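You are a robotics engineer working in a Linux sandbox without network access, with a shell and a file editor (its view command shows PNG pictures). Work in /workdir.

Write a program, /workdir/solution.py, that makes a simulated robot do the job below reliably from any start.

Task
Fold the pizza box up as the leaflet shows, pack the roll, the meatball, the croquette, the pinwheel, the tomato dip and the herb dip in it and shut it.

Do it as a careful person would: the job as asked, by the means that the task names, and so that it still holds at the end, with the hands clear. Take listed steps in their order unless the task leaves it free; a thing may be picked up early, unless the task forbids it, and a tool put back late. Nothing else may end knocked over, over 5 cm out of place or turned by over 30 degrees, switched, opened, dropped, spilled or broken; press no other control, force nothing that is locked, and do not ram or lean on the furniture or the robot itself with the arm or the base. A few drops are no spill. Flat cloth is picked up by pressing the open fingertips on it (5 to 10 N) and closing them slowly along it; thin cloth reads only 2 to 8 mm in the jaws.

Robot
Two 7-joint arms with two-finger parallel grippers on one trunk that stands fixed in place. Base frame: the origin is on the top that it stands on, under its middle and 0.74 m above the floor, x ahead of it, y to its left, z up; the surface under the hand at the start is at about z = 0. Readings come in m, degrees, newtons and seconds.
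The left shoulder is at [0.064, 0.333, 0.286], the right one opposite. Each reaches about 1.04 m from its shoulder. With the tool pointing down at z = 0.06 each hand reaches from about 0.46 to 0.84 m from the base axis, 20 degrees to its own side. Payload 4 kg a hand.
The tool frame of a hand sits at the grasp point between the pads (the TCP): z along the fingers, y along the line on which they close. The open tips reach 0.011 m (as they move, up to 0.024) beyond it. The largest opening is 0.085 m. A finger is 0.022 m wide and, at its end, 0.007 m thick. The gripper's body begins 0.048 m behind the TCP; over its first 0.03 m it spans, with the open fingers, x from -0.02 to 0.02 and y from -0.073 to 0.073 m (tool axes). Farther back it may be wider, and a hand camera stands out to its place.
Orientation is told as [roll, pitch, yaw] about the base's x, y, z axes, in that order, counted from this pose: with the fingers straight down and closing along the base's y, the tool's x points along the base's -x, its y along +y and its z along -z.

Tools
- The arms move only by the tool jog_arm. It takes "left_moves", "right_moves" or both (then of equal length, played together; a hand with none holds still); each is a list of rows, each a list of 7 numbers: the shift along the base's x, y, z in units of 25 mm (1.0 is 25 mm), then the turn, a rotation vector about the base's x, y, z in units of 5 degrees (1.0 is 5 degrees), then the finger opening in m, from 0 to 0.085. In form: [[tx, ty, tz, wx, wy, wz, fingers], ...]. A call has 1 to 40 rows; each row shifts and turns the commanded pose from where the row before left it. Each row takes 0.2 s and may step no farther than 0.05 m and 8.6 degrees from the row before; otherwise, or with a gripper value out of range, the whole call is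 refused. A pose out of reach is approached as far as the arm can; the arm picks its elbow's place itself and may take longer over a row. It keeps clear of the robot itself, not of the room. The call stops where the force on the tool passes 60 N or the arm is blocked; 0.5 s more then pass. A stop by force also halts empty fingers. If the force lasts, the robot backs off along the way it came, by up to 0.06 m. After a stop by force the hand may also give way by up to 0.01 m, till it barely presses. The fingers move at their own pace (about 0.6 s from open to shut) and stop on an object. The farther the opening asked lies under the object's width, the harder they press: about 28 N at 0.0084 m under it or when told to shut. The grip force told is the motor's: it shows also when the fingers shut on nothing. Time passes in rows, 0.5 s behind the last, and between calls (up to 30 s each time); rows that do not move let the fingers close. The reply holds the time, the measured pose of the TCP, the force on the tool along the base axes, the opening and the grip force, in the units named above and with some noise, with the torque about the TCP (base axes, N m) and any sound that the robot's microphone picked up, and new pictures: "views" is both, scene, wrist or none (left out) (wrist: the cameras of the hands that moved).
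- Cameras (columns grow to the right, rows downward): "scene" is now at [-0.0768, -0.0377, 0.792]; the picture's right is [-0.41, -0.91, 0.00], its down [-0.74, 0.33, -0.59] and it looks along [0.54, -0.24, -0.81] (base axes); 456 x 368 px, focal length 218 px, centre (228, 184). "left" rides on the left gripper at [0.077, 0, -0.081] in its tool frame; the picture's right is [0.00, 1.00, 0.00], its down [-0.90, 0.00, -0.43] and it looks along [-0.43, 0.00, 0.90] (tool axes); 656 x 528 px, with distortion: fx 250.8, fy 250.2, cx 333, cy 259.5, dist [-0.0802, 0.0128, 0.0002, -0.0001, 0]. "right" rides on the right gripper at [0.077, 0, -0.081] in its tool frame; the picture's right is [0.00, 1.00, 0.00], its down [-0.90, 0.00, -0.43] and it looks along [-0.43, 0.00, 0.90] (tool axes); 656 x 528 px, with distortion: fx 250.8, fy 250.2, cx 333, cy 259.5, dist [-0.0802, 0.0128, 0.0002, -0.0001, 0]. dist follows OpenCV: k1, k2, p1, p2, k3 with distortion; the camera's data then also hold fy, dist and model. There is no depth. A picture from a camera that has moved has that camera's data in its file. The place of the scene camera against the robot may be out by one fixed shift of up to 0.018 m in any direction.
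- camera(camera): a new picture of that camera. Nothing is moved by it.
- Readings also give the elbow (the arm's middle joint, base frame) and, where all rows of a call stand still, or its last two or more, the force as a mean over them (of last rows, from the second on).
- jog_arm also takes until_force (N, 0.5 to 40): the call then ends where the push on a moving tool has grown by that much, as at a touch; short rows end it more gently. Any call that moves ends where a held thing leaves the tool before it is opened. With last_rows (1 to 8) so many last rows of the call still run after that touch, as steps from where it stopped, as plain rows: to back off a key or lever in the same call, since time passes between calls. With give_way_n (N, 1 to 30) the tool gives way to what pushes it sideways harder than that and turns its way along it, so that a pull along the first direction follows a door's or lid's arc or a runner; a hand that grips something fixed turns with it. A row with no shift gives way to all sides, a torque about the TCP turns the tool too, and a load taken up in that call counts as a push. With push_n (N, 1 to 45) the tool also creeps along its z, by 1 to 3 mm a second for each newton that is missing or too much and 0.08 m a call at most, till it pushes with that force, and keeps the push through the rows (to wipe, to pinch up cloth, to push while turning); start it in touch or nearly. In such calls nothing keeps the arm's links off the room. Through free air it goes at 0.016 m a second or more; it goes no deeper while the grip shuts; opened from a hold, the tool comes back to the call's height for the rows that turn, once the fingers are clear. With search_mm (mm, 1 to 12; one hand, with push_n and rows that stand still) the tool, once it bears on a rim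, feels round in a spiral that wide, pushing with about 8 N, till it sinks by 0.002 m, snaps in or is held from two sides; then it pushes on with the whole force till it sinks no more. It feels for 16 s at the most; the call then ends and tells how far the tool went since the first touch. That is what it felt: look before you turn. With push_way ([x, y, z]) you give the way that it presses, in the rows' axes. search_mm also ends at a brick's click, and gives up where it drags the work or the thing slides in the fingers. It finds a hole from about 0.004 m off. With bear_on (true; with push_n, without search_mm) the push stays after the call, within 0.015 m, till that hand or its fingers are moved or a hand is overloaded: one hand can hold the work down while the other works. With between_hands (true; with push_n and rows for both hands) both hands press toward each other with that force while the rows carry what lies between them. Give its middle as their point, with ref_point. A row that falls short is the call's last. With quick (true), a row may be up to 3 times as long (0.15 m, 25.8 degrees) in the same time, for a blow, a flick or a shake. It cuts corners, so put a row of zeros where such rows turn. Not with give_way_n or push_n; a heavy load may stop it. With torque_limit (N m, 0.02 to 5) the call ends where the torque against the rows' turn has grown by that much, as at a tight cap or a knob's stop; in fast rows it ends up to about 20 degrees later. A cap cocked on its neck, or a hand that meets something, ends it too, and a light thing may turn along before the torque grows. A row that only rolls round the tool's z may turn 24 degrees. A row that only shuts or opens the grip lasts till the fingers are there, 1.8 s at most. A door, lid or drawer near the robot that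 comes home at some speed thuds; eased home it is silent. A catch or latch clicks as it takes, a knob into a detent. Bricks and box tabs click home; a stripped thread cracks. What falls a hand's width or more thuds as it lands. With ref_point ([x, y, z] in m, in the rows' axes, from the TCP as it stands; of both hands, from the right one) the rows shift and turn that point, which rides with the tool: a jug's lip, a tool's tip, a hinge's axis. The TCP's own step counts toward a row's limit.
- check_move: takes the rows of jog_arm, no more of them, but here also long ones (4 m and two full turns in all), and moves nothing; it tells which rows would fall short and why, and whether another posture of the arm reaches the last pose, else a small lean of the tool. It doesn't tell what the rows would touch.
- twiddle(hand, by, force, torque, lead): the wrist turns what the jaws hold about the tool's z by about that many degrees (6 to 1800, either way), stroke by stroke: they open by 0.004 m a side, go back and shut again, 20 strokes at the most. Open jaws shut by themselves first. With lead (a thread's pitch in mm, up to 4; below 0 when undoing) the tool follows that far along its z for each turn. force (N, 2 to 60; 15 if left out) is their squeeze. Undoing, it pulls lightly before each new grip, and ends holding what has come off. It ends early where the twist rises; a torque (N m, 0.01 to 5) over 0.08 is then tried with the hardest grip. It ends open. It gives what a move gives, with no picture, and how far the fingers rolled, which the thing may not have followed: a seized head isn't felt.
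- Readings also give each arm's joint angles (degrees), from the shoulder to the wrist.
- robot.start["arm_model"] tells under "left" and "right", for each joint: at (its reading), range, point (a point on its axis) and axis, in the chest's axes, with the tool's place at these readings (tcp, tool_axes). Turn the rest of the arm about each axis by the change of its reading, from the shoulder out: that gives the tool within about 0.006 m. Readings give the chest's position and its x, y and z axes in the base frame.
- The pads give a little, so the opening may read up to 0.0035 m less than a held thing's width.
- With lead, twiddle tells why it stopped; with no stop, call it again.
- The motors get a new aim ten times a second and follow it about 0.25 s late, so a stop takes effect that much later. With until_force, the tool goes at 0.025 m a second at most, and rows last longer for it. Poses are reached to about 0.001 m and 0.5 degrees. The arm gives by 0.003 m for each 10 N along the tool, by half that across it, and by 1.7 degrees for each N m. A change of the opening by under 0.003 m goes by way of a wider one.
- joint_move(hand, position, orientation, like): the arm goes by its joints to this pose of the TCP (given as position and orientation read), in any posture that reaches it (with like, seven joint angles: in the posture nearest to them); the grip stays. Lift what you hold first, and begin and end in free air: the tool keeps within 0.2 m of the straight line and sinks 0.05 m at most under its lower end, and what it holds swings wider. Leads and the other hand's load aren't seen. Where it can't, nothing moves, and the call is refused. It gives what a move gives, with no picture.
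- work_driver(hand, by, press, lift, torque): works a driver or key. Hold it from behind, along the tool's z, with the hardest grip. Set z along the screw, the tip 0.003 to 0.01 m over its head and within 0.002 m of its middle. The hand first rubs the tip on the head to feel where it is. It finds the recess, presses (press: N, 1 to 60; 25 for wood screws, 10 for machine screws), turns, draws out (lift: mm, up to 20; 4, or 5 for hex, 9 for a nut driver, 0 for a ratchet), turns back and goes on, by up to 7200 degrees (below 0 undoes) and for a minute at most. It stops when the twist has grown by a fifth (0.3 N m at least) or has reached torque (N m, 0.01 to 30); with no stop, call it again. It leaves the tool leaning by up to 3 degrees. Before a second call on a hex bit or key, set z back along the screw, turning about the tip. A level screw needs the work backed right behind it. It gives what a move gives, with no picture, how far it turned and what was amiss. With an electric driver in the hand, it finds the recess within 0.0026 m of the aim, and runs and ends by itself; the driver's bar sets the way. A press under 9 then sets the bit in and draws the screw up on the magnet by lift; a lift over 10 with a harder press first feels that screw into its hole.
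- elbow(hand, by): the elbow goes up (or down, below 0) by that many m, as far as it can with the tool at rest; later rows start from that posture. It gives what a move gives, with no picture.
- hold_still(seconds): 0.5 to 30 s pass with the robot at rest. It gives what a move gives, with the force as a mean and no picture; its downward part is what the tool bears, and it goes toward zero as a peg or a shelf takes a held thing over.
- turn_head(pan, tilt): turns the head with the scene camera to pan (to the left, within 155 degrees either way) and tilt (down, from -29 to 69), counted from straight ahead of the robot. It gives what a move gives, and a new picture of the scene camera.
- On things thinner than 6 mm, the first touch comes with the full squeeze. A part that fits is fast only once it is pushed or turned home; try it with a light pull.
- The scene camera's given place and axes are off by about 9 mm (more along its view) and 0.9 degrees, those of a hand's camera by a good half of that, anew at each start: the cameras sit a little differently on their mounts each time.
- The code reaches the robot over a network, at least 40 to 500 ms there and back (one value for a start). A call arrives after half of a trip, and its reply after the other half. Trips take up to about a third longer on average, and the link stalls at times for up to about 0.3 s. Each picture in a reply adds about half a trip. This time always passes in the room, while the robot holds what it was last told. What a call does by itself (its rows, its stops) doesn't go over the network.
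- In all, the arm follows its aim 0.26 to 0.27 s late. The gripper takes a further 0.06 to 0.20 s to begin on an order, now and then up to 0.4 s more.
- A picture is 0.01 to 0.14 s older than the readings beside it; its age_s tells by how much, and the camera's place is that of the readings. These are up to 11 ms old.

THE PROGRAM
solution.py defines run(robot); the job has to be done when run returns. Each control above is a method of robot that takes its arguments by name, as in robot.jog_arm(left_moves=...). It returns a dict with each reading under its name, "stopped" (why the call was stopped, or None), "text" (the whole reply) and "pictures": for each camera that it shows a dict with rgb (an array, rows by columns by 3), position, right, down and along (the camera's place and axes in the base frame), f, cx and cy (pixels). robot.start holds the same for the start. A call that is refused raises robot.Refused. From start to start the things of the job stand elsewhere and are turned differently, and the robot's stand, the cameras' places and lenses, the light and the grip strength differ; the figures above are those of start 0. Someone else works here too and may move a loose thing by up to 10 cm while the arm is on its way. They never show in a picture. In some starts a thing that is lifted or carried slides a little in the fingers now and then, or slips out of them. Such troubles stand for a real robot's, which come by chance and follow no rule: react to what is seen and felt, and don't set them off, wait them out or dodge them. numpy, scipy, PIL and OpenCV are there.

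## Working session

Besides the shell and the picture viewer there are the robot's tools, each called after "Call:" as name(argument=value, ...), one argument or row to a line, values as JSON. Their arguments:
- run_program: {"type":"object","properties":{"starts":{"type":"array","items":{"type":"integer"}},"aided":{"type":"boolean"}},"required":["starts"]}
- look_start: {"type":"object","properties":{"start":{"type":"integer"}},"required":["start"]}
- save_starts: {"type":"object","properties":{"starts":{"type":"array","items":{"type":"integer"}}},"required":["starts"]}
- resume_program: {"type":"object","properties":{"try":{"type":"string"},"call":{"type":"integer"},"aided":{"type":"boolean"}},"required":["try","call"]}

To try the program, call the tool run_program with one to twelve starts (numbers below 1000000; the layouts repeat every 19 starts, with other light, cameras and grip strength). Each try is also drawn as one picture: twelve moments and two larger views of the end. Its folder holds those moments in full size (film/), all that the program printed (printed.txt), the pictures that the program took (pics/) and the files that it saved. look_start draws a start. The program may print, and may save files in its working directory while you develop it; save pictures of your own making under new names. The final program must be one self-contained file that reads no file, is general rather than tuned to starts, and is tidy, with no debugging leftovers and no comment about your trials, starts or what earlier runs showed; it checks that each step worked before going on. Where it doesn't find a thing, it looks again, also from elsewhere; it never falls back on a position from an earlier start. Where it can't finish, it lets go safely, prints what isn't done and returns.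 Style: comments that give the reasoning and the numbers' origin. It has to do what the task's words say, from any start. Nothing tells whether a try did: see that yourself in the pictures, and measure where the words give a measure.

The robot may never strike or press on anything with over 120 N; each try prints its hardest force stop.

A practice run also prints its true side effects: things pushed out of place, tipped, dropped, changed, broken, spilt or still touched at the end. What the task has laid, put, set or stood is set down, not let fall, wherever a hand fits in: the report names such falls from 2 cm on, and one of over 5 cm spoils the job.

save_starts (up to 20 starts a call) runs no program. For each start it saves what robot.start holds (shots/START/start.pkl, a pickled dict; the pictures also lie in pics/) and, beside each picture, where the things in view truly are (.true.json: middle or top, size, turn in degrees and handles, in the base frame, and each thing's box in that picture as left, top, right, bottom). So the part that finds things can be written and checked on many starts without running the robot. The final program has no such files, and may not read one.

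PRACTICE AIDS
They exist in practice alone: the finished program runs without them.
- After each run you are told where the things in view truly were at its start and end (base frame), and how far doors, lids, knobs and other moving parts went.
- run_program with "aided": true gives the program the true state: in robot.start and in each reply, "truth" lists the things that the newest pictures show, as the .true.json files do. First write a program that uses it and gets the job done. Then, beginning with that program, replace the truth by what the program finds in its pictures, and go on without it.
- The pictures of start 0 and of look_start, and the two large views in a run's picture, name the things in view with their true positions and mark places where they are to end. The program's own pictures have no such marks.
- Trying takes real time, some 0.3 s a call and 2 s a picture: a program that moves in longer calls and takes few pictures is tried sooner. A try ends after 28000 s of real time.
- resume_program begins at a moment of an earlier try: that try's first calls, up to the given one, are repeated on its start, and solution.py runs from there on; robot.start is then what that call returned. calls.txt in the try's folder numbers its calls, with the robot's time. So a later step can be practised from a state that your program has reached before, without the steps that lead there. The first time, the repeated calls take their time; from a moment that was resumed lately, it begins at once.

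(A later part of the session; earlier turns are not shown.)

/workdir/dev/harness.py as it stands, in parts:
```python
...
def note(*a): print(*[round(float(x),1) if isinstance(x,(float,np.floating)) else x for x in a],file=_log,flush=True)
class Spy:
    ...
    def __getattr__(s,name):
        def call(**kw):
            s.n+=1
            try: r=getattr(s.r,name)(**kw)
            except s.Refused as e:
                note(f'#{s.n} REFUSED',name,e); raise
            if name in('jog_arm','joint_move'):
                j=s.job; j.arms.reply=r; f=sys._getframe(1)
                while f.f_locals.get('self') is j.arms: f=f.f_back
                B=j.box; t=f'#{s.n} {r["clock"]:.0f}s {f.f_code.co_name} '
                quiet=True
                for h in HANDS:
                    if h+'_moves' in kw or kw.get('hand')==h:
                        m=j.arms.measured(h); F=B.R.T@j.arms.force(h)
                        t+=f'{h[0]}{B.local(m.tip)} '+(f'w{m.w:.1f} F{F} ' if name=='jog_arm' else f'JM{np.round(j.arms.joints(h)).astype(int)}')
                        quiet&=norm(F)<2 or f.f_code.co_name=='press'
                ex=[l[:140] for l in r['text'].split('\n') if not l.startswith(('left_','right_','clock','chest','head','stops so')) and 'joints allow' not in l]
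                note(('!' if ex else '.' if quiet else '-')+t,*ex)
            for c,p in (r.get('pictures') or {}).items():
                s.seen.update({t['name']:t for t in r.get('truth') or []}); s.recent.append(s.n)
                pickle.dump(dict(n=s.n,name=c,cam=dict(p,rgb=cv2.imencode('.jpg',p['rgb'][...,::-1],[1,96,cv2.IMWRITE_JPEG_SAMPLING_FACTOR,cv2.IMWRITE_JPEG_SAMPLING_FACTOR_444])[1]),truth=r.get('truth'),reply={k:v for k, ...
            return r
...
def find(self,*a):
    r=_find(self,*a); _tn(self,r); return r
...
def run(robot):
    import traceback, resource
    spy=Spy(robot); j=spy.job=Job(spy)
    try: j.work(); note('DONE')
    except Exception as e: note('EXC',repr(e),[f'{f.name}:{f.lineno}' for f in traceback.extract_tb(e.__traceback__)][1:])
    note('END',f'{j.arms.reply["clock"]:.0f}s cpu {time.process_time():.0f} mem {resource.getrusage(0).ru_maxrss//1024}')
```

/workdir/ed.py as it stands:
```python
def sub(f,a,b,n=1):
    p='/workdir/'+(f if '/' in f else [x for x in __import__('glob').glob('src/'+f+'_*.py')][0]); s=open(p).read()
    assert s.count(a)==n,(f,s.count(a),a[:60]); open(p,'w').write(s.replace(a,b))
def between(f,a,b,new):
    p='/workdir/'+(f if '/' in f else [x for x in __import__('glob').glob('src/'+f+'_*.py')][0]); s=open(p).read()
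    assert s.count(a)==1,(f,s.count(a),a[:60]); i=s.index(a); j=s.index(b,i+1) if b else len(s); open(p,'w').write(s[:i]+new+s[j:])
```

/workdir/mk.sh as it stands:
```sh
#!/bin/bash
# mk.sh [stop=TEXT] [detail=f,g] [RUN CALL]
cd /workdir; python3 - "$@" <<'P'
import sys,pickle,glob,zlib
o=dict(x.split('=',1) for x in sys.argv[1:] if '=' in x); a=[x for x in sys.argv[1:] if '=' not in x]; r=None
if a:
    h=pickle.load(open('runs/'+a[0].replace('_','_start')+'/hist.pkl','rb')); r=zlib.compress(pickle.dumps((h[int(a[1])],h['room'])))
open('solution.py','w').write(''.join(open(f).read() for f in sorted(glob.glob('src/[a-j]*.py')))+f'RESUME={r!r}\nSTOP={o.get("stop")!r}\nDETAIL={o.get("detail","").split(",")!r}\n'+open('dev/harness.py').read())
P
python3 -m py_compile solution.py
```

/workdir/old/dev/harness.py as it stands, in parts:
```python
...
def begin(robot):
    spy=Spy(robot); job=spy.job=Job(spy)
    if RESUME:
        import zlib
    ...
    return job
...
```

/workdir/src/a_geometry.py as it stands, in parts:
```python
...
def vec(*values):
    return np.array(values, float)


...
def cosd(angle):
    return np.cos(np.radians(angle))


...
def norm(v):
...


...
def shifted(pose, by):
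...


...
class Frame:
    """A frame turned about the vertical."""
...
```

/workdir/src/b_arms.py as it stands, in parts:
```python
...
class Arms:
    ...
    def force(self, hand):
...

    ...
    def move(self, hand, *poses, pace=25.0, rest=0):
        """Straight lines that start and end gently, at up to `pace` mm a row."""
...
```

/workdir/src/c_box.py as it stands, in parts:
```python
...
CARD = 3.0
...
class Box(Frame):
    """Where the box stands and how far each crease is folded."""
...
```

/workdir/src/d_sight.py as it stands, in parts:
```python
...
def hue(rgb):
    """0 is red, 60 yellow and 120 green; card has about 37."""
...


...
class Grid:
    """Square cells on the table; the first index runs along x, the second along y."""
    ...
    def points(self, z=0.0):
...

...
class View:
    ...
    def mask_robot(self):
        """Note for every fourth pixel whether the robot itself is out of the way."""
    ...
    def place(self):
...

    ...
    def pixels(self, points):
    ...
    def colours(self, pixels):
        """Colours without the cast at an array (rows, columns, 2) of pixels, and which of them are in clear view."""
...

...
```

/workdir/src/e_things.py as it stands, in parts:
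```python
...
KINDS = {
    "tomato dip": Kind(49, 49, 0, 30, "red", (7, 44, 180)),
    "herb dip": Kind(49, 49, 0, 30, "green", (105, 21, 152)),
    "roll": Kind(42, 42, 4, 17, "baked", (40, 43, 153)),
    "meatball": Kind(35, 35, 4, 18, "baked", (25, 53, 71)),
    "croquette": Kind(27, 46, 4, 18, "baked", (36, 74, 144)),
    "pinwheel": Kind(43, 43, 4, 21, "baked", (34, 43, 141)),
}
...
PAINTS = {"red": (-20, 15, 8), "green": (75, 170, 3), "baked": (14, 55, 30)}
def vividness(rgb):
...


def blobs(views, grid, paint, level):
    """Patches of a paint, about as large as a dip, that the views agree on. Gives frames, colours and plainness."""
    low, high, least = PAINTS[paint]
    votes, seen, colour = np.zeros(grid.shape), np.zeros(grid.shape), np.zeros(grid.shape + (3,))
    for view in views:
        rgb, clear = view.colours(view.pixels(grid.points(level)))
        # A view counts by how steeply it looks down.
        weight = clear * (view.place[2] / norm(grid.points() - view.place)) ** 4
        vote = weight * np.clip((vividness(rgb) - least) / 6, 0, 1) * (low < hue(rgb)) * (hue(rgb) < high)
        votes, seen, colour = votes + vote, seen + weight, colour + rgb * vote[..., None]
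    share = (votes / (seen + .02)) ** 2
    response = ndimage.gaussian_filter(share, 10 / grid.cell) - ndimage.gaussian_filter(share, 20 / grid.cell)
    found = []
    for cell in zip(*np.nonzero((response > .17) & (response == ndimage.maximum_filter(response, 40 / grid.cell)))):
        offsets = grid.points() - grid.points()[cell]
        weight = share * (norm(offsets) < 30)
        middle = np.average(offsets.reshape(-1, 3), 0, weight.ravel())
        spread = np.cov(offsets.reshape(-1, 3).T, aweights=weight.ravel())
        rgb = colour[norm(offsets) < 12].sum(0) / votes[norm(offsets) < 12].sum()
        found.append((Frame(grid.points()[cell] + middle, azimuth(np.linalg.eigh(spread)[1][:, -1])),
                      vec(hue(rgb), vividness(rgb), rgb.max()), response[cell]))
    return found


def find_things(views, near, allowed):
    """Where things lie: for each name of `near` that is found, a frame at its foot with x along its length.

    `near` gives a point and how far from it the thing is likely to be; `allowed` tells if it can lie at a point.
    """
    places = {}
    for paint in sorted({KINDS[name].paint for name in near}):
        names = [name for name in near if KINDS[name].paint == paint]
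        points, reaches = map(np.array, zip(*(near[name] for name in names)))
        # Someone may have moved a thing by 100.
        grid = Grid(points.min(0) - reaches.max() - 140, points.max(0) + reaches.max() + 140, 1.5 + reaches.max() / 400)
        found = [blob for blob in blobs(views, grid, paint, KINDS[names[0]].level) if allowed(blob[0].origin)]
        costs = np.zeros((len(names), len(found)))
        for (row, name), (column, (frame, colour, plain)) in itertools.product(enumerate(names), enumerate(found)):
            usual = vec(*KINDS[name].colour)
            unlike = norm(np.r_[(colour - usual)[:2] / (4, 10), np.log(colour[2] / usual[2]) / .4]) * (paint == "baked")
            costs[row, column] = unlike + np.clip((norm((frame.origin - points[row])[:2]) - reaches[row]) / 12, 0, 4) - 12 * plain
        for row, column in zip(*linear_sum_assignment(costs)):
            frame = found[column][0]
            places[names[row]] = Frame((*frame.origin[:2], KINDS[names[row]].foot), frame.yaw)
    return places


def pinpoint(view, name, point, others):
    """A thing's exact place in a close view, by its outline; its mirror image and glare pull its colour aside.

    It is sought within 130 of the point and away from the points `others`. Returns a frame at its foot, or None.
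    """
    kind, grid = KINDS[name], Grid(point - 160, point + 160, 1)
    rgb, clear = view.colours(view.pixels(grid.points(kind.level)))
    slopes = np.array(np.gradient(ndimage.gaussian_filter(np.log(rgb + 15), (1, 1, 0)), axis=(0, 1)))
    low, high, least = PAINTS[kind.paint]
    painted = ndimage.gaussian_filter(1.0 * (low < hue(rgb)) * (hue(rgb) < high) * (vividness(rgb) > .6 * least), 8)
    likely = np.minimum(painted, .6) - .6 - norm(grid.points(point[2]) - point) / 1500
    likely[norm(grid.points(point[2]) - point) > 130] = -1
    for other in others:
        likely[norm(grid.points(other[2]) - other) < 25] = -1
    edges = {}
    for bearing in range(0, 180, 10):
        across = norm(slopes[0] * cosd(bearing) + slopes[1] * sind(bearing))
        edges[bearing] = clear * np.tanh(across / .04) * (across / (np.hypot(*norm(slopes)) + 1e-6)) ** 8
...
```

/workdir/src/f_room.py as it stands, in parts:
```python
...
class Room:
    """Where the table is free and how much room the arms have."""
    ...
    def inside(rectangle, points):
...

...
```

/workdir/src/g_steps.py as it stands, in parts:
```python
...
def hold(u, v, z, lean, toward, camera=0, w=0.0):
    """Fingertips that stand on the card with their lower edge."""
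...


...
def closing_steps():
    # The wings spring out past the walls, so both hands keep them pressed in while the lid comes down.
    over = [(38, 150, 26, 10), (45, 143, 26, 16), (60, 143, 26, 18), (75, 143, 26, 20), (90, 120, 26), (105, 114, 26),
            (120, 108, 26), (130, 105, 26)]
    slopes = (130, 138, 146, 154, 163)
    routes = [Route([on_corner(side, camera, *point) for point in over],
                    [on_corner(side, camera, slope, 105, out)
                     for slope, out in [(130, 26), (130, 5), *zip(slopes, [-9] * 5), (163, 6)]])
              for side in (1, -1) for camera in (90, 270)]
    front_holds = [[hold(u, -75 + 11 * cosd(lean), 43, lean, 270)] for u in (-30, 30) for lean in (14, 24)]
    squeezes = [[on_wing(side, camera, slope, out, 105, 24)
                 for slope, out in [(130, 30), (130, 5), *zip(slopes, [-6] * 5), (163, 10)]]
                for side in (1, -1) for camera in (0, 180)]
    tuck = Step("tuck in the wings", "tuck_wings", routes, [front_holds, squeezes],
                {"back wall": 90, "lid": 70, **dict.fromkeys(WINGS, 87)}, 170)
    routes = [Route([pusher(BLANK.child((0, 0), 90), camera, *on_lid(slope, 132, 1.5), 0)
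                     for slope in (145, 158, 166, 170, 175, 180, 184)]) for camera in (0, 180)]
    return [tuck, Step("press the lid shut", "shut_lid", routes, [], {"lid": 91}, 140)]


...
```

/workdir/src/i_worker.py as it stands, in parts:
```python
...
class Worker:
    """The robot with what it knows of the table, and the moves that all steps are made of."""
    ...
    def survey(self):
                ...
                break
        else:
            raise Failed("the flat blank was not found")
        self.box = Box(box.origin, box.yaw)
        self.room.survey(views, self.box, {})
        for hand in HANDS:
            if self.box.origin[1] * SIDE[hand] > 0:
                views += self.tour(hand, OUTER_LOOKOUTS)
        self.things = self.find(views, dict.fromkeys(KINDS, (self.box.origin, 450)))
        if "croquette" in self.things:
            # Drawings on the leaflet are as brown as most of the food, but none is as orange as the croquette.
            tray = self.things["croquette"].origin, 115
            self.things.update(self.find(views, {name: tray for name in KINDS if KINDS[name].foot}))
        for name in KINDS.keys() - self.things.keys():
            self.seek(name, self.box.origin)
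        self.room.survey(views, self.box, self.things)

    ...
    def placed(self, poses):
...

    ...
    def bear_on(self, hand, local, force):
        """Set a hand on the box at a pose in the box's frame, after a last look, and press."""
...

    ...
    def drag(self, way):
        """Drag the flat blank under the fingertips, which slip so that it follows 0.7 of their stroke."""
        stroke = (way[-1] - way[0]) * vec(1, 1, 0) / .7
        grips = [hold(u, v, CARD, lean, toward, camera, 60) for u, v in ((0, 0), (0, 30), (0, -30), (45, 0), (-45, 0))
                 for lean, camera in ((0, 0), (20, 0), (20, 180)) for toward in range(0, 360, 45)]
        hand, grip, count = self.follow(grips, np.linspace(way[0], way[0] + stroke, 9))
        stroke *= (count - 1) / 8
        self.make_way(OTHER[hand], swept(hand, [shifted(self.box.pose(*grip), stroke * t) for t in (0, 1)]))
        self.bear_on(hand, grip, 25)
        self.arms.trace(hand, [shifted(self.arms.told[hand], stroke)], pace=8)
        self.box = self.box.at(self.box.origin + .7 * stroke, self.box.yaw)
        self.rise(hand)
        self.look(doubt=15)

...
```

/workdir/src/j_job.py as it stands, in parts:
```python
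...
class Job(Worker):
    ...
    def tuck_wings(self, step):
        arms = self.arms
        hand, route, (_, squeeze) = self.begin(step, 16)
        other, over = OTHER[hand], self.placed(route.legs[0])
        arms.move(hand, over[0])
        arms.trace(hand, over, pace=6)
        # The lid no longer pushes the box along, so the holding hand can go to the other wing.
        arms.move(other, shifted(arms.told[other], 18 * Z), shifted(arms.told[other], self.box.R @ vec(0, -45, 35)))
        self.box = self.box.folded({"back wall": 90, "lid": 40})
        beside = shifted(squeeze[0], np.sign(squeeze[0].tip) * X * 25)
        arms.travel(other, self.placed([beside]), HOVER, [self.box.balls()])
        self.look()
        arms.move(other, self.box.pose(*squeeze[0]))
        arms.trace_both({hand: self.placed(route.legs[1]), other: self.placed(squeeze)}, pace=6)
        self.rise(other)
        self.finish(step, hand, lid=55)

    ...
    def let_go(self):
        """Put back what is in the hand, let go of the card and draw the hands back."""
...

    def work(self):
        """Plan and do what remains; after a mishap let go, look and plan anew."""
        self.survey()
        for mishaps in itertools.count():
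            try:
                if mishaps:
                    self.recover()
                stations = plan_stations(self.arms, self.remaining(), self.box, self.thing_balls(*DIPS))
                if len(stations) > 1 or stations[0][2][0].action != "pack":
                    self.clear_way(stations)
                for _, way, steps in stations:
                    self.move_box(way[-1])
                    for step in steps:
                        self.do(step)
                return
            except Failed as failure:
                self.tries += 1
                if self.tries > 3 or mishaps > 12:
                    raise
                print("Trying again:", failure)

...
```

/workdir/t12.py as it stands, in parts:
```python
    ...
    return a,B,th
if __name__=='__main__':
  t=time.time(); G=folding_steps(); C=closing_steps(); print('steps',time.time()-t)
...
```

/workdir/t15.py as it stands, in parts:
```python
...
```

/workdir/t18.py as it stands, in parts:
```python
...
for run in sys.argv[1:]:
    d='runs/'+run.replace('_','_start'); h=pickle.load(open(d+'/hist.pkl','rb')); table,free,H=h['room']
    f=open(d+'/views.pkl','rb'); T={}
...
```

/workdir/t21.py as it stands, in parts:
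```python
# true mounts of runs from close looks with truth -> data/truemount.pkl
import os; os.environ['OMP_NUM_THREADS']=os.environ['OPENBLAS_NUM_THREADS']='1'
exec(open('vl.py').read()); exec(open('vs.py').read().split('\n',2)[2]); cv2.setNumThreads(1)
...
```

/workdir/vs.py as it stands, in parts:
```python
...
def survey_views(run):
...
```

View /workdir/pics/t.png

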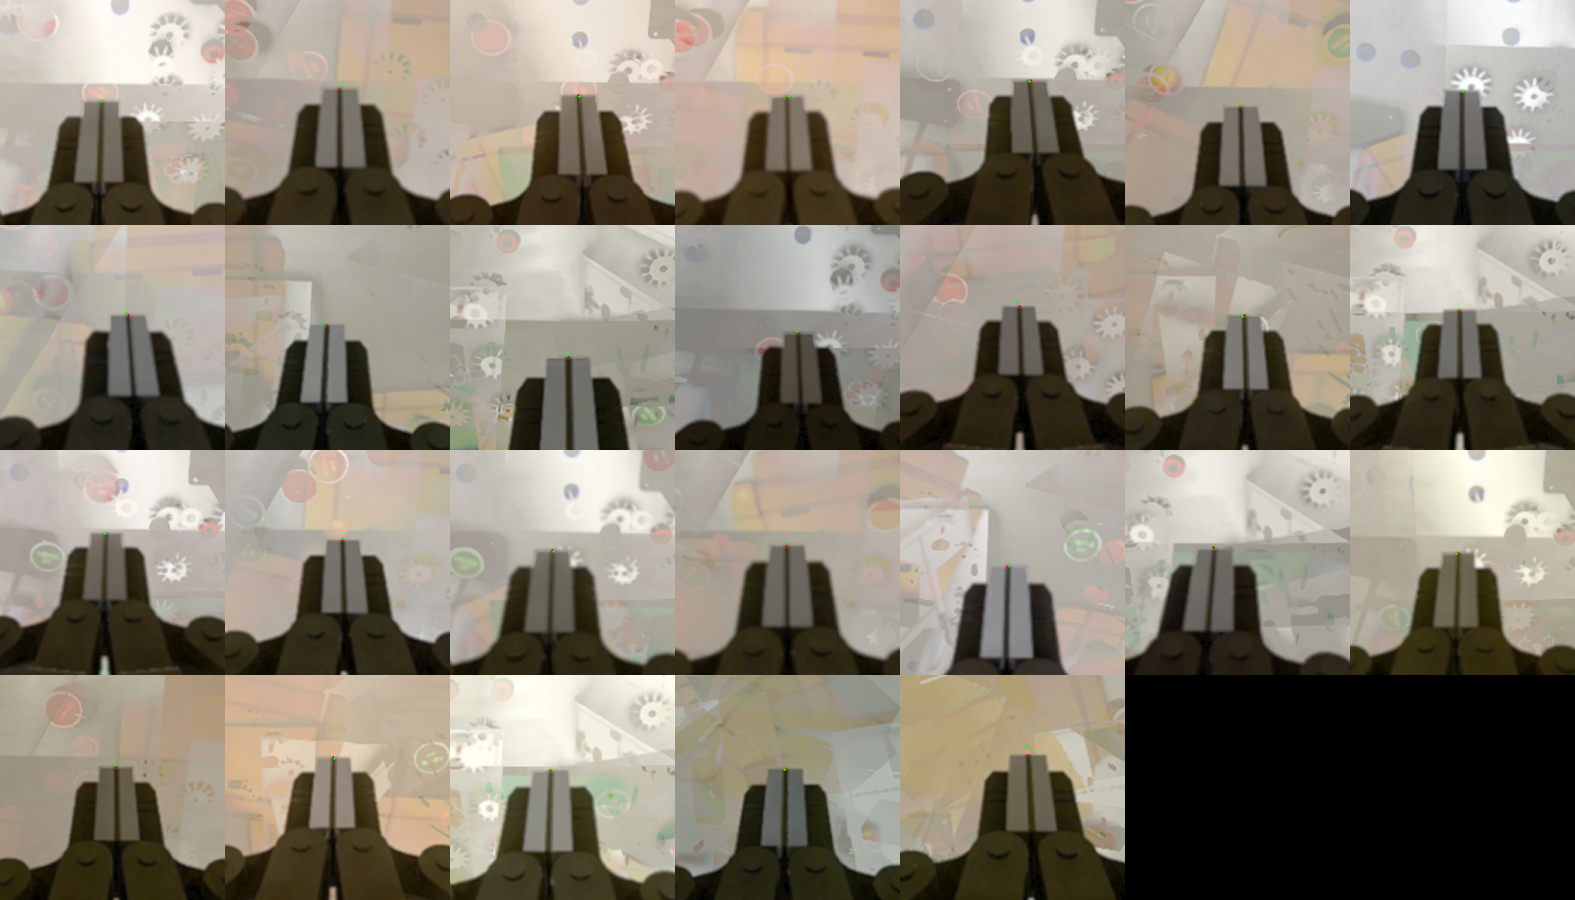

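```bash
cd /workdir
cat > t23.py <<'E'
exec(open('vs.py').read())
run=sys.argv[1]; name=sys.argv[2]
views,outer,M,seen=survey_views(run); h=pickle.load(open('runs/'+run.replace('_','_start')+'/hist.pkl','rb')); e=h[min(x for x in h if x!='room')]
for c in M: vars(M[c]).update(e['mounts'][c])
views+=outer
for v in views: v.mask_robot()
P=np.array(seen[name]['centre'])*1000; g=Grid(P-120,P+120,1); ims=[]
for v in views:
    rgb,clear=v.colours(v.pixels(g.points(KINDS[name].level))); w=(v.place[2]/norm(P-v.place))**4
    if clear[120,120]:
        c=rgb[112:128,112:128].mean((0,1)); print(v.name,v.n,round(w,2),hue(c).round(),vividness(c).round(),c.max().round())
        ims.append(np.clip(rgb[::-1,::-1,::-1],0,255).astype(np.uint8))
g=Grid(P-200,P+200,2)
for f,c,r in blobs(views,g,KINDS[name].paint,KINDS[name].level): print(f.origin-P,c,round(r,2))
cv2.imwrite('pics/t.png',np.hstack(ims))
E
python3 t23.py 060_15 meatball
```

```text
left 7 0.04 18.0 30.0 87.0
left 11 0.17 20.0 41.0 79.0
right 15 0.6 20.0 39.0 85.0
right 17 0.29 19.0 34.0 91.0
right 21 0.13 18.0 40.0 68.0
right 27 1.07 20.0 42.0 82.0
right 29 0.93 8.0 20.0 76.0
[-104.4 -190.7  -19. ] [ 38.2  36.1 104.2] 0.3
[ -2.1  69.9 -19. ] [ 38.3  42.6 152.9] 0.36
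[ 78.3  74.4 -19. ] [ 33.6  64.2 165.5] 0.44
[ 80.6   3.6 -19. ] [ 32.2  40.7 162.9] 0.22
```

View /workdir/pics/t.png

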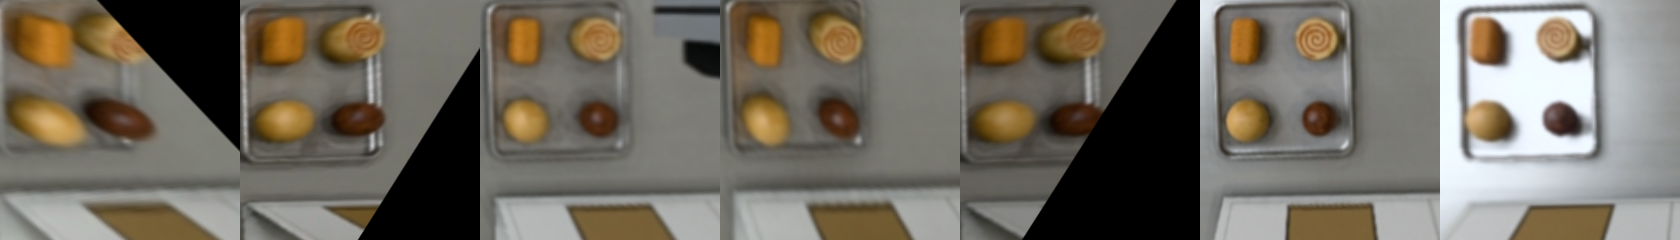

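```bash
cd /workdir && ./lg 060_9 570 600 all | cut -c1-150; echo; ./lg 060_9 645 690 | cut -c1-150; echo; ./lg 060_16 770 783 all | cut -c1-150; ls runs/060_start9; grep -h " drag " runs/0{59,60}_*/log.txt | sed 's/  */ /g' | awk '{$1="";$2="";$3="";print}' | sed 's/.*w/w/' | cut -c1-30 | tr '\n' ' '
```

```text
.#570 1128s raise_back r[1. 188.2 205.6] w59.8 F[-0.1 0.1 0.8] 
L#573 (315,-138,-160.8) met92/92/92/84 err[0.1 -0.4] 0.1 BW=31(31) L=0 F=46(46)
== raise the back wall at call 573
.#574 1132s approach r[-0.6 186. 205.3] w85.2 F[0.3 -0.1 -0.2] 
.#575 1136s approach r[0. 220.1 164.7] JM[-27 30 -1 105 -24 73 58]
L#578 (314,-137,-160.8) met91/90 err[0.7 0.] 0.2 LBE=89(91)
.#579 1139s fold_flap r[0.5 218. 114.3] w85.2 F[-0.4 0.1 0.6] 
.#580 1147s fold_flap r[0.6 18.5 170.3] w85.2 F[0.2 0.9 0.3] 
!#581 1154s fold_flap r[-0.5 97.2 156.4] w23.2 F[-0.7 2. 3.] stopped in row 31 (left hand): the force on the tool passed its limit at 60 N (the readin
FAILED #581 fold the flap : a move was stopped: stopped in row 31 (left hand): the force on the tool passed its limit at 60 N (the readings are from a
.#582 1156s let_go r[-0.5 98.5 158.4] w43.2 F[0.3 0.4 -0.5] 
-#583 1157s rise l[-2.9 -23.5 9.4] w0.3 F[-0.7 -1.5 4.] 
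.#584 1159s rise l[-2.5 -22.4 73.8] w0.3 F[0.1 -0.3 0.3] 
L#587 (302,-98,-161.0) met25/49/14/5/37/83/88 err[0.5 1.4] -0.2 BW=25(58) L=49(3) F=23(73) LW=16 RW=34
PLAN 8s (302,-98,-161) 1 | (342,-58,163) 9
.#588 1172s approach l[-35.3 -26.5 74.8] JM[38 32 -1 122 -70 26 -58]
L#591 (302,-97,-160.8) met81/82 err[0.7 0.7] -0.1 BW=22(58) L=53(3) F=22(73) LW=15(30) RW=34(27)
.#592 1175s bear_on l[-34.8 -26.9 11.8] w0.3 F[-0.1 0.3 -0.3] 
.#593 1177s press l[-35. -25.8 7.6] w0.3 F[0.1 -1.4 12.8] 
.#594 1179s press l[-34.9 -25.9 7.4] w0.3 F[0.9 -5.8 26.2] 
.#595 1180s press l[-34.9 -25.8 7.4] w0.3 F[-0.5 -0.7 27.8] 
.#596 1182s approach r[2.4 139.9 156.9] w85.1 F[-0.6 0.3 0.] 
.#597 1183s approach r[0.6 141.2 187.8] JM[-12 19 -1 118 -32 66 49]
.#598 1184s approach r[-7.7 209.2 197.6] JM[-20 24 0 108 -28 74 53]
.#599 1185s approach r[0.4 220.5 164.5] JM[-22 27 0 111 -28 69 57]

L#648 (339,-58,162.7) met93/95/95/95 err[0.9 4.7] -0.3 BW=42(41) L=10(8) LBE=98(92) LW=43(45) RBE=97(90) RW=50(45)
== fold in the wings at call 648
T#653 tom(379,149)e0.0
FAILED #656 pack the tomato dip : the tomato dip is not between the fingers
L#660 (341,-57,163.1) met91/92 err[-0.1 3.5] 0.3
PLAN 0s (341,-57,163) 8
T#662 tom(379,149)e93.9
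FAILED spot tomato dip

.#770 1486s approach r[-192. -138.6 331.1] w85.0 F[-0.5 -0.5 -0.2] 
.#771 1491s approach r[-79.5 234.5 169.9] JM[74 29 -4 94 5 49 82]
L#774 (433,142,64.7) met96/95 err[-0.5 0.4] 0.1 WT=85(95) IW=94(84)
.#775 1494s tuck_wings r[-79.1 234.8 95.5] w85.0 F[1.4 -0.3 0.3] 
.#776 1503s tuck_wings r[-79.5 34.1 130.9] w85.0 F[-0.1 0.9 1.3] 
.#777 1505s tuck_wings r[-78.9 14.8 116.4] w85.0 F[0.6 0.6 0.4] 
!#778 1508s tuck_wings l[29.9 -90.5 66.9] w0.0 F[0.5 0.6 0.8] the left forearm leant on something, up to 55 N hardest press of base, trunk or arm so f
FAILED #778 tuck in the wings : a move was stopped: stopped in row 10 (left hand): the arm was blocked (forearm on something outside); the commanded p
!#779 1510s rise r[-79. 14.9 170.] w85.0 F[0.5 -0.1 1.4] the left forearm leant on something, up to 11 N hardest press of base, trunk or arm so far: 5
!#780 1511s rise l[29.9 -90.8 66.8] w0.0 F[-0.5 -0. -0.8] the left forearm leant on something, up to 6 N hardest press of base, trunk or arm so far: 5
!#781 1512s rise l[28.4 -86.5 70.1] w0.0 F[0.4 -0.1 0.2] the left forearm leant on something, up to 31 N hardest press of base, trunk or arm so far: 5
calls.txt
film
film.png
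hist.pkl
log.txt
pics
printed.txt
solution.py
views.pkl
w63.5 F[ 4.6 7.1 23.5] w62.7 F[ 2.3 6.4 23.1] w64.3 F[-3.2 1.2 9.6] w62.8 F[-2.8 4. 23.1] w62.4 F[-5.3 6.5 19.2] w63.2 F[-7.1 3.3 19.6] w67.5 F[ 2.8 4.5 14.4] w63.2 F[ 5.2 7.4 21.2] w64.9 F[ 5.9 6.4 22.7] w64.2 F[ 4.9 5.9 21.1] w63.3 F[ 3.2 5.8 22.8] w62.0 F[-1.4 5.9 21.3] w68.5 F[-2.8 -3.7 12.5] w64.8 F[ 0.3 -8.3 25.7] w63.8 F[-4.8 6.3 20.7] w63.0 F[-4.4 2. 22.2] w63.0 F[-8.3 -0.1 22.7] w62.4 F[-8.1 0.8 19.5] w 11 (left hand): the force on w63.6 F[-2.2 -4.2 11.6] w62.3 F[ 7.1 3.8 20. ] w62.0 F[-7.7 2.3 22.4] w61.9 F[-4.2 6. 20.3] w64.4 F[-2.3 -2. 8.8] w64.3 F[-1.7 -3.3 9.8] w59.1 F[ 8.1 0.8 25.1] w the measured one w60.1 F[-0.3 -0.8 -0.1] w the measured one w60.1 F[-0.2 0. 0.3] w63.2 F[ 3.8 5.9 22.1] w63.3 F[ 4.5 6.8 22.5] w63.2 F[ 2.2 8.7 26.7] w66.5 F[-4.3 -1.6 9.6] w63.4 F[-6.8 -3.4 19.1] 
```

```bash
cd /workdir && grep -H " drag " runs/0{56,57,58,59,60}_*/log.txt | grep stopped | sed 's/  */ /g' | cut -c1-200; tail -5 runs/060_start9/printed.txt | cut -c1-400; ./lg 060_9 555 569 all | cut -c1-120; sed -n 580,583p runs/060_start9/calls.txt | cut -c1-200; grep -h "60 N" runs/05[6-9]*/log.txt runs/06*/log.txt | grep '^!' | sed 's/  */ /g' | cut -c1-90,200-330
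```

```text
runs/060_start12/log.txt:!#54 200s drag l[37.5 76.2 6.4] w60.0 F[-1. 0.7 2.7] stopped in row 11 (left hand): the force on the tool passed its limit at 60 N (the readings are from after the stop); the 
runs/060_start3/log.txt:!#69 244s drag l[ 12.6 -32.3 7.3] w58.3 F[ 0.3 -0. 1.6] stopped in row 11 (left hand): the held thing left the tool; the commanded pose is now the measured one
runs/060_start3/log.txt:!#88 268s drag l[ 5.6 -6.4 7.1] w60.4 F[2.5 1.1 3.9] stopped in row 8 (left hand): the held thing left the tool; the commanded pose is now the measured one
Trying again: a move was stopped: stopped in row 31 (left hand): the force on the tool passed its limit at 60 N (the readings are from after the stop); the commanded pose is now the measured one
Trying again: the tomato dip is not between the fingers
.#555 1084s press l[0. -21.5 9.] w0.3 F[-0.2 1.8 23.2] 
.#556 1086s press l[0.1 -21.3 8.8] w0.3 F[1.5 -0.2 28.5] 
.#557 1087s approach r[-1.2 307.4 75.] w36.3 F[0.4 0.7 0.4] 
.#558 1088s approach r[-0.2 307.8 104.2] JM[-17 24 -1 115 -2 43 -52]
.#559 1095s approach r[-7.4 280.7 108.4] JM[-31 40 -1 96 -22 73 62]
.#560 1096s approach r[0.1 291.5 74.7] JM[-33 44 -1 97 -22 70 65]
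L#563 (315,-135,-160.4) met91/91 err[0.1 -0.3] 0.2
.#564 1100s raise_back r[-0.2 268.5 17.9] w36.3 F[-0.6 0.6 0.2] 
.#565 1102s raise_back r[-0.1 267.6 17.2] w2.8 F[0.7 -1.1 0.2] 
-#566 1111s raise_back r[0.4 149.2 186.5] w3.2 F[0.4 -1.2 -5.9] 
.#567 1120s raise_back r[1.4 196.2 143.5] w2.8 F[0.8 0.1 1.] 
-#568 1124s raise_back r[1.6 194.5 155.6] w3.1 F[-1.5 -2.8 -3.6] 
.#569 1126s raise_back r[1.7 193.5 160.9] w59.8 F[0. 0.4 0.4] 
580 1147.4 s jog_arm
581 1154.1 s jog_arm
582 1156.2 s jog_arm
583 1157.2 s jog_arm
!#174 380s fold_ear r[ -95.3 -114.8 7.1] w0.0 F[ 0.3 0.5 -0.2] stopped in row 13 (left han is 
!#54 200s drag l[37.5 76.2 6.4] w60.0 F[-1. 0.7 2.7] stopped in row 11 (left hand): the fo
!#581 1154s fold_flap r[ -0.5 97.2 156.4] w23.2 F[-0.7 2. 3. ] stopped in row 31 (left han is 
```

```bash
cd /workdir && python3 t15.py 060_9:578 060_9:587
```

```text
060_9:578 before [0.3 0.3 0. ] 0.2 after [0.7 0.  0. ] 0.2
060_9:587 before [ 2.2 42.9  0. ] 0.0 after [0.5 1.4 0. ] -0.2 F=23(73) L=49(3) BW=25(58) LBE=87(92)
```

View /workdir/pics/t.png

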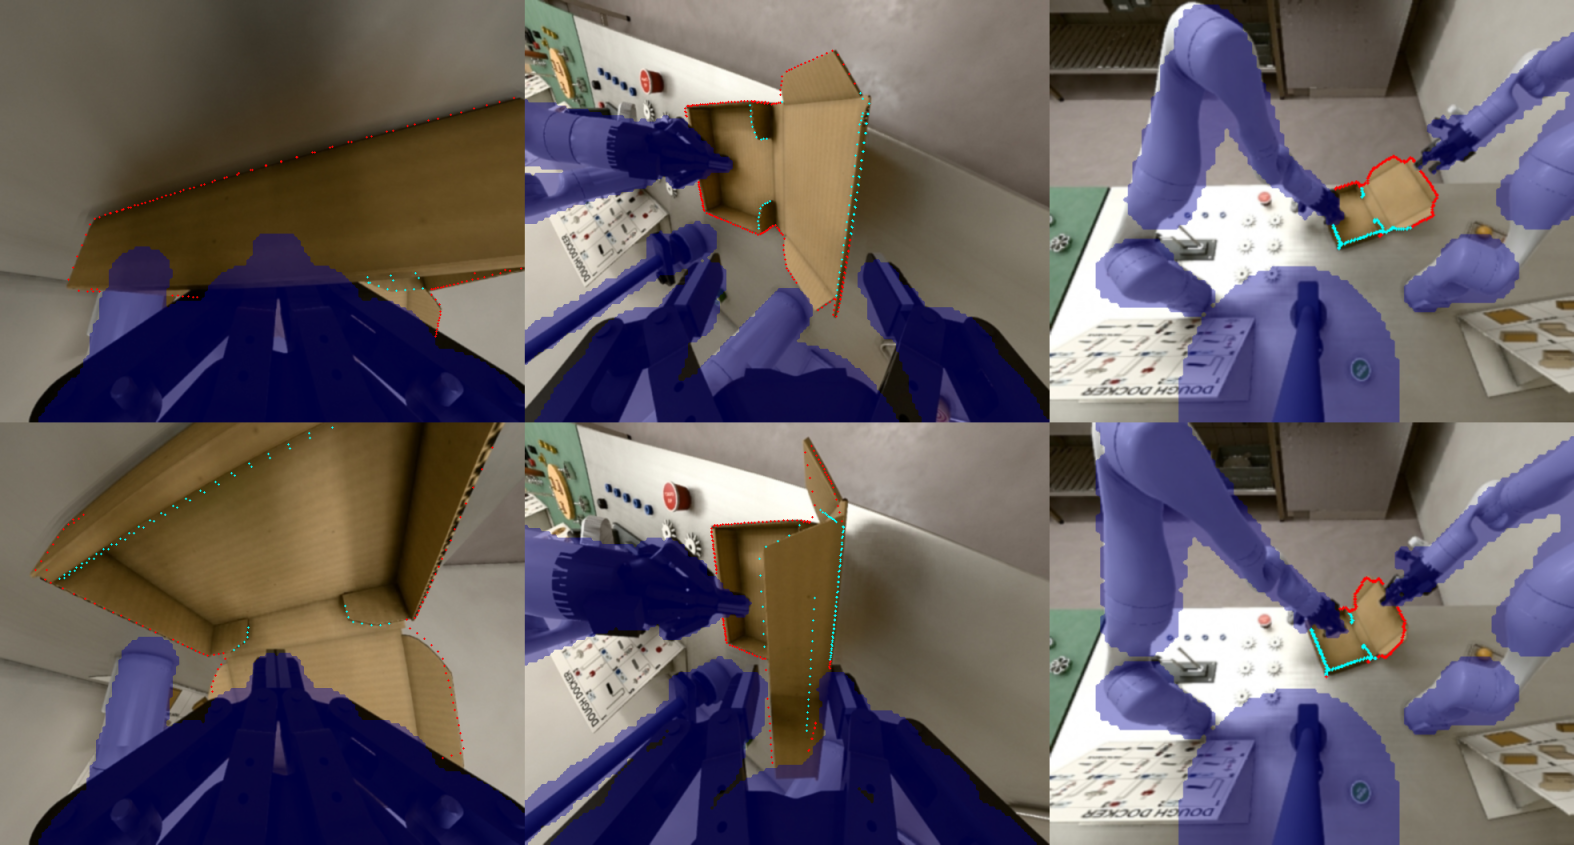

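```bash
cd /workdir && grep -l "#174 380s fold_ear" runs/05*/log.txt; f=$(grep -l "#174 380s fold_ear" runs/05*/log.txt | head -1); grep -B9 -A4 "#174 380s" $f | sed 's/  */ /g' | cut -c1-330; grep "#581 1154" runs/060_start9/log.txt | sed 's/  */ /g'; python3 - <<'E'
import pickle,numpy as np
f=open('/workdir/runs/060_start9/views.pkl','rb')
while True:
    try: e=pickle.load(f)
    except EOFError: break
    if e.get('n') in (561,571,576,585):
        r=e['reply']; print(e['n'],*[f"{h[0]} {r[h+'_joint angles']} {r[h+'_contact_force']}" for h in ('left','right')])
E
```

```text
runs/056_start4/log.txt
.#161 365s approach l[39.5 19.8 75. ] JM[ -1 30 0 113 -9 47 -26]
L#164 (381,258,34.0) met96 err[-0.5 -0.7] -0.1
.#165 367s bear_on l[40.5 20. 9.4] w0.0 F[ 0.7 -0.2 -0.2] 
.#166 369s press l[40.3 19.9 4.3] w0.0 F[-2.7 2.8 18.8] 
.#167 371s press l[40.4 19.9 3.9] w0.0 F[-4.3 3.4 39.3] 
.#168 373s press l[40.4 19.9 3.9] w0.0 F[-1.4 2.2 40.3] 
.#169 374s approach r[-132.9 -80.5 74.9] JM[ 61 40 1 89 -1 51 -115]
L#172 (381,259,34.0) met97 err[-0.2 -0.3] 0.1
-#173 377s fold_ear r[-143.6 -80.2 9.5] w0.0 F[-18.2 -3.4 10.8] 
!#174 380s fold_ear r[ -95.3 -114.8 7.1] w0.0 F[ 0.3 0.5 -0.2] stopped in row 13 (left hand): the force on the tool passed its limit at 60 N (the readings are from after the stop); the commanded pose is 
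FAILED #174 fold in the left front ear : a move was stopped: stopped in row 13 (left hand): the force on the tool passed its limit at 60 N (the readings are from after the stop); the commanded pose is now the measured one
.#175 382s rise r[ -95.1 -115.9 76.9] w0.0 F[-0.8 0.4 0.7] 
.#176 383s rise l[52.9 20.9 4.7] w0.0 F[-0.3 -0.1 0.2] 
.#177 385s rise l[52.2 20.8 75.3] w0.0 F[-0.9 -0.2 0.3] 
!#581 1154s fold_flap r[ -0.5 97.2 156.4] w23.2 F[-0.7 2. 3. ] stopped in row 31 (left hand): the force on the tool passed its limit at 60 N (the readings are from after the stop); the commanded pose is 
561 l [44.1, 45.3, 2.4, 123.2, -111.8, 33.3, -18.7] [-0.6, 1.8, 26.9] r [-32.8, 43.8, -0.8, 96.8, -21.9, 69.6, 64.7] [-0.5, 0.7, 0.3]
571 l [44.2, 45.5, 2.5, 123.1, -112.3, 33.6, -18.2] [0.3, -4.3, 25.6] r [4.4, 6.4, -9.9, 117.6, 13.8, 55.9, -2.3] [0.1, -0.1, 0.8]
576 l [44.2, 45.5, 2.5, 123.2, -112.4, 33.7, -18.0] [0.3, -3.1, 25.6] r [-26.6, 29.9, -0.8, 105.3, -24.5, 72.7, 58.2] [0.3, -0.2, 0.3]
585 l [41.4, 35.5, -0.2, 123.8, -99.0, 30.2, -32.5] [-0.2, 0.3, 0.3] r [-17.5, 22.1, -6.6, 118.7, -30.4, 61.5, 50.2] [0.1, -0.5, -0.9]
```

```bash
cd /workdir && cat > t24.py <<'E'
# blobs in surveys: for each thing the true blob's colour/plainness, and the false blobs
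import os; os.environ['OMP_NUM_THREADS']=os.environ['OPENBLAS_NUM_THREADS']='1'
exec(open('vs.py').read()); cv2.setNumThreads(1)
def prep(run):
    views,outer,M,seen=survey_views(run); h=pickle.load(open('runs/'+run.replace('_','_start')+'/hist.pkl','rb')); e=h[min(x for x in h if x!='room')]
    for c in M: vars(M[c]).update(e['mounts'][c])
    views+=outer
    for v in views: v.mask_robot()
    w=Worker.__new__(Worker); w.box=Box(*e['box']); w.room=Room.__new__(Room); w.room.table=h['room'][0]; w.packed=[]
    return w,views,seen
def one(run):
    w,views,seen=prep(run); card=w.box.points(); out=[]
    for paint,level in (('baked',17),('red',30),('green',30)):
        for f,c,r in blobs(views,Grid(w.box.origin-590,w.box.origin+590,2.6),paint,level):
            if norm(card-f.origin).min()<=15 or Room.inside(w.room.table,f.origin)<=0: continue
            d={n:norm((np.array(seen[n]['centre'])*1000-f.origin)[:2]) for n in KINDS}; n=min(d,key=d.get)
            out.append((run,paint,n if d[n]<15 else None,c,r,d['croquette']))
    return out
if __name__=='__main__':
    import multiprocessing as mp
    R=sum(mp.Pool(2).map(one,sys.argv[1:],1),[]); pickle.dump(R,open('data/blobs.pkl','wb'))
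    for n,k in KINDS.items():
        A=np.array([[*c,r*100] for _,p,m,c,r,_ in R if m==n and p==k.paint]); print(n,len(A),'mean',A.mean(0),'sd',A.std(0),'min',A.min(0),'max',A.max(0))
    for p in PAINTS:
        F=sorted([(r,run,m,c,d) for run,q,m,c,r,d in R if q==p and (m is None or KINDS[m].paint!=p)],key=lambda e:-e[0]); print(p,len(F),*[f'{run} {m} {c} {r:.2f} d{d:.0f};' for r,run,m,c,d in F[:6]])
        if p=='baked': print('near',*[f'{run} {c} {r:.2f} d{d:.0f};' for r,run,m,c,d in F if d<170])
E
sed -i 's/(response > .17)/(response > .08)/' src/e_things.py; ls -d runs/05[6-9]* | tr '\n' ' '; time python3 t24.py 060_{3,6,9,10,12,13,15,16} 059_{1,2,4,5,7,18} 056_{0,8,11,14,17}
```

```text
runs/056_start0 runs/056_start11 runs/056_start14 runs/056_start17 runs/056_start4 runs/056_start8 runs/057_start14 runs/058_start14 runs/059_start1 runs/059_start18 runs/059_start2 runs/059_start4 runs/059_start5 runs/059_start7 tomato dip 19 mean [  6.6  40.4 182.4  43.2] sd [ 1.6  6.  12.1  3.7] min [  1.4  23.  147.9  30.2] max [  8.4  46.2 201.8  45.3]
herb dip 19 mean [105.1  20.5 151.   42.2] sd [ 3.4  3.  17.   3.7] min [ 99.8  12.8 101.   30.5] max [114.6  24.6 179.8  44.8]
roll 19 mean [ 39.9  48.  145.   40.6] sd [ 0.7  3.1 13.8  2.6] min [ 38.3  42.6 120.3  36.3] max [ 41.3  52.9 169.2  44.3]
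meatball 19 mean [25.3 57.  67.7 34.1] sd [1.5 3.  7.2 5.3] min [22.1 50.  55.5 16.6] max [27.7 61.1 79.  39.8]
croquette 19 mean [ 35.5  72.9 147.   42.5] sd [ 0.8  4.5 16.   1. ] min [ 33.6  64.5 122.5  40.2] max [ 36.7  78.9 172.7  43.9]
pinwheel 19 mean [ 33.5  42.9 151.5  36. ] sd [ 0.7  2.6 17.7  6.9] min [ 32.3  39.  121.   21.6] max [ 34.6  47.5 181.2  44.1]
red 12 059_1 None [ 5.6 47.2 94.4] 0.16 d959; 060_13 None [ 3.8 45.2 73.3] 0.16 d828; 060_10 None [ 3.  47.2 91. ] 0.16 d770; 056_0 None [ 2.1 43.6 91.2] 0.16 d847; 060_9 None [ 5.5 52.9 76.3] 0.14 d887; 060_3 None [  5.4  45.  101.1] 0.12 d851;
green 0
baked 71 059_1 None [ 40.   40.9 116.9] 0.35 d258; 056_14 None [ 40.1  41.7 106.7] 0.34 d223; 060_10 None [ 39.4  40.9 110.2] 0.34 d179; 059_4 None [39.7 43.2 93.6] 0.33 d277; 060_6 None [ 40.9  48.8 100.7] 0.33 d242; 056_17 None [ 40.9  45.4 103.6] 0.33 d313;
near 060_16 [41.3 48.7 83.7] 0.27 d140; 059_7 [ 40.   42.  115.5] 0.26 d170;
real	0m25.292s
user	0m44.254s
sys	0m3.032s
```

```bash
cd /workdir && cat > e1.py <<'E'
from ed import *
sub('e','(7, 44, 180)','(7, 40, 182)'); sub('e','(40, 43, 153)','(40, 48, 145)'); sub('e','(25, 53, 71)','(25, 57, 68)')
sub('e','(36, 74, 144)','(35.5, 73, 147)'); sub('e','(34, 43, 141)','(33.5, 43, 151)')
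between('e','        costs = np.zeros((len(names), len(found)))','    return places','''        unlike, costs = np.zeros((2, len(names), len(found)))
        for (row, name), (column, (frame, colour, plain)) in itertools.product(enumerate(names), enumerate(found)):
            usual, beyond = vec(*KINDS[name].colour), norm((frame.origin - points[row])[:2]) - reaches[row]
            if paint == "baked":
                unlike[row, column] = norm(np.r_[(colour - usual)[:2] / (3, 10), np.log(colour[2] / usual[2]) / .4])
            costs[row, column] = np.clip(beyond / 12, 0, 4) - 12 * plain
        for row, column in zip(*linear_sum_assignment(unlike + costs)):
            if unlike[row, column] < 4:
                frame = found[column][0]
                places[names[row]] = Frame((*frame.origin[:2], KINDS[names[row]].foot), frame.yaw)
''')
sub('e','1.0 * (low < hue(rgb)) * (hue(rgb) < high) * (vividness(rgb) > .6 * least), 8)','1.0 * (low - 10 < hue(rgb)) * (hue(rgb) < high) * (vividness(rgb) > least / 2), 8)')
sub('i','''            self.things.update(self.find(views, {name: tray for name in KINDS if KINDS[name].foot}))''',
'''            self.things = self.find(views, {name: tray if KINDS[name].foot else around for name in KINDS})''')
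sub('i','''        self.things = self.find(views, dict.fromkeys(KINDS, (self.box.origin, 450)))''','''        around = self.box.origin, 450
        self.things = self.find(views, dict.fromkeys(KINDS, around))''')
sub('g','''    front_holds = [[hold(u, -75 + 11 * cosd(lean), 43, lean, 270)] for u in (-30, 30) for lean in (14, 24)]''',
'''    # The other hand first bears on the front wall, and then swings out from under the lid about its wrist.
    front_holds = [[hold(u, v + 11 * cosd(lean), z, lean - less, 270)
                    for v, z, less in ((-75, 43, 0), (-75, 51, 0), (-120, 83, 8))] for u in (-30, 30) for lean in (14, 24)]''')
sub('j','hand, route, (_, squeeze) = self.begin(step, 16)','hand, route, (holding, squeeze) = self.begin(step, 16)')
sub('j','arms.move(other, shifted(arms.told[other], 18 * Z), shifted(arms.told[other], self.box.R @ vec(0, -45, 35)))','arms.move(other, *self.placed(holding[1:]))')
sub('i','hold(u, v, CARD, lean, toward, camera, 60)','hold(u, v, CARD, lean, toward, camera)')
sub('i','self.bear_on(hand, grip, 25)','self.bear_on(hand, grip, 16)')
sub('j','''    def work(self):''','''    def undone(self):
        folding, closing = ([step.name for step in steps if step.name not in self.done]
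                            for steps in (sum(self.folding, []), self.closing))
        return folding + ["pack the " + name for name in KINDS if name not in self.packed] + closing

    def work(self):''')
sub('dev/harness.py',"""                ex=[l[:140]""","""                    elif j.holder==h and name=='jog_arm': t+=f'H{norm(j.arms.force(h)):.0f} '
                ex=[l[:140]""")
sub('dev/harness.py',"""    note('END',""","""    try: j.let_go()
    except Exception as e: note('EXC2',repr(e))
    note('END',""")
E
python3 e1.py; ./mk.sh 'stop=fold the flap' detail=fold_flap 060_9 573; cat > t25.py <<'E'
# survey's find on runs
exec(open('t24.py').read().split('def one')[0])
def one(run):
    w,views,seen=prep(run); around=w.box.origin,450
    t=w.find(views,dict.fromkeys(KINDS,around)); tray=t['croquette'].origin,115
    t=w.find(views,{n:tray if KINDS[n].foot else around for n in KINDS})
    return run+' '+' '.join(f"{norm((np.array(seen[n]['centre'])*1000-t[n].origin)[:2]):.0f}" if n in t else 'MISSING' for n in KINDS)
import multiprocessing as mp
print(*mp.Pool(2).map(one,sys.argv[1:],1),sep=' | ')
E
python3 t25.py 060_{3,6,9,10,12,13,15,16} 059_{1,2,4,5,7,18} 056_{0,8,11,14,17}
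```

```text
060_3 1 1 2 1 1 2 | 060_6 1 1 1 2 1 1 | 060_9 1 2 2 2 1 2 | 060_10 0 0 2 1 1 1 | 060_12 3 3 2 1 2 4 | 060_13 1 3 1 2 2 1 | 060_15 1 0 2 0 1 1 | 060_16 2 2 1 1 0 1 | 059_1 0 0 1 1 0 1 | 059_2 1 0 1 0 0 1 | 059_4 2 0 3 1 1 2 | 059_5 0 1 2 1 1 1 | 059_7 1 0 0 1 1 2 | 059_18 1 2 2 1 1 1 | 056_0 1 1 2 1 0 2 | 056_8 2 2 2 1 1 2 | 056_11 1 2 1 1 0 1 | 056_14 1 1 1 1 1 3 | 056_17 2 1 2 1 1 3
```

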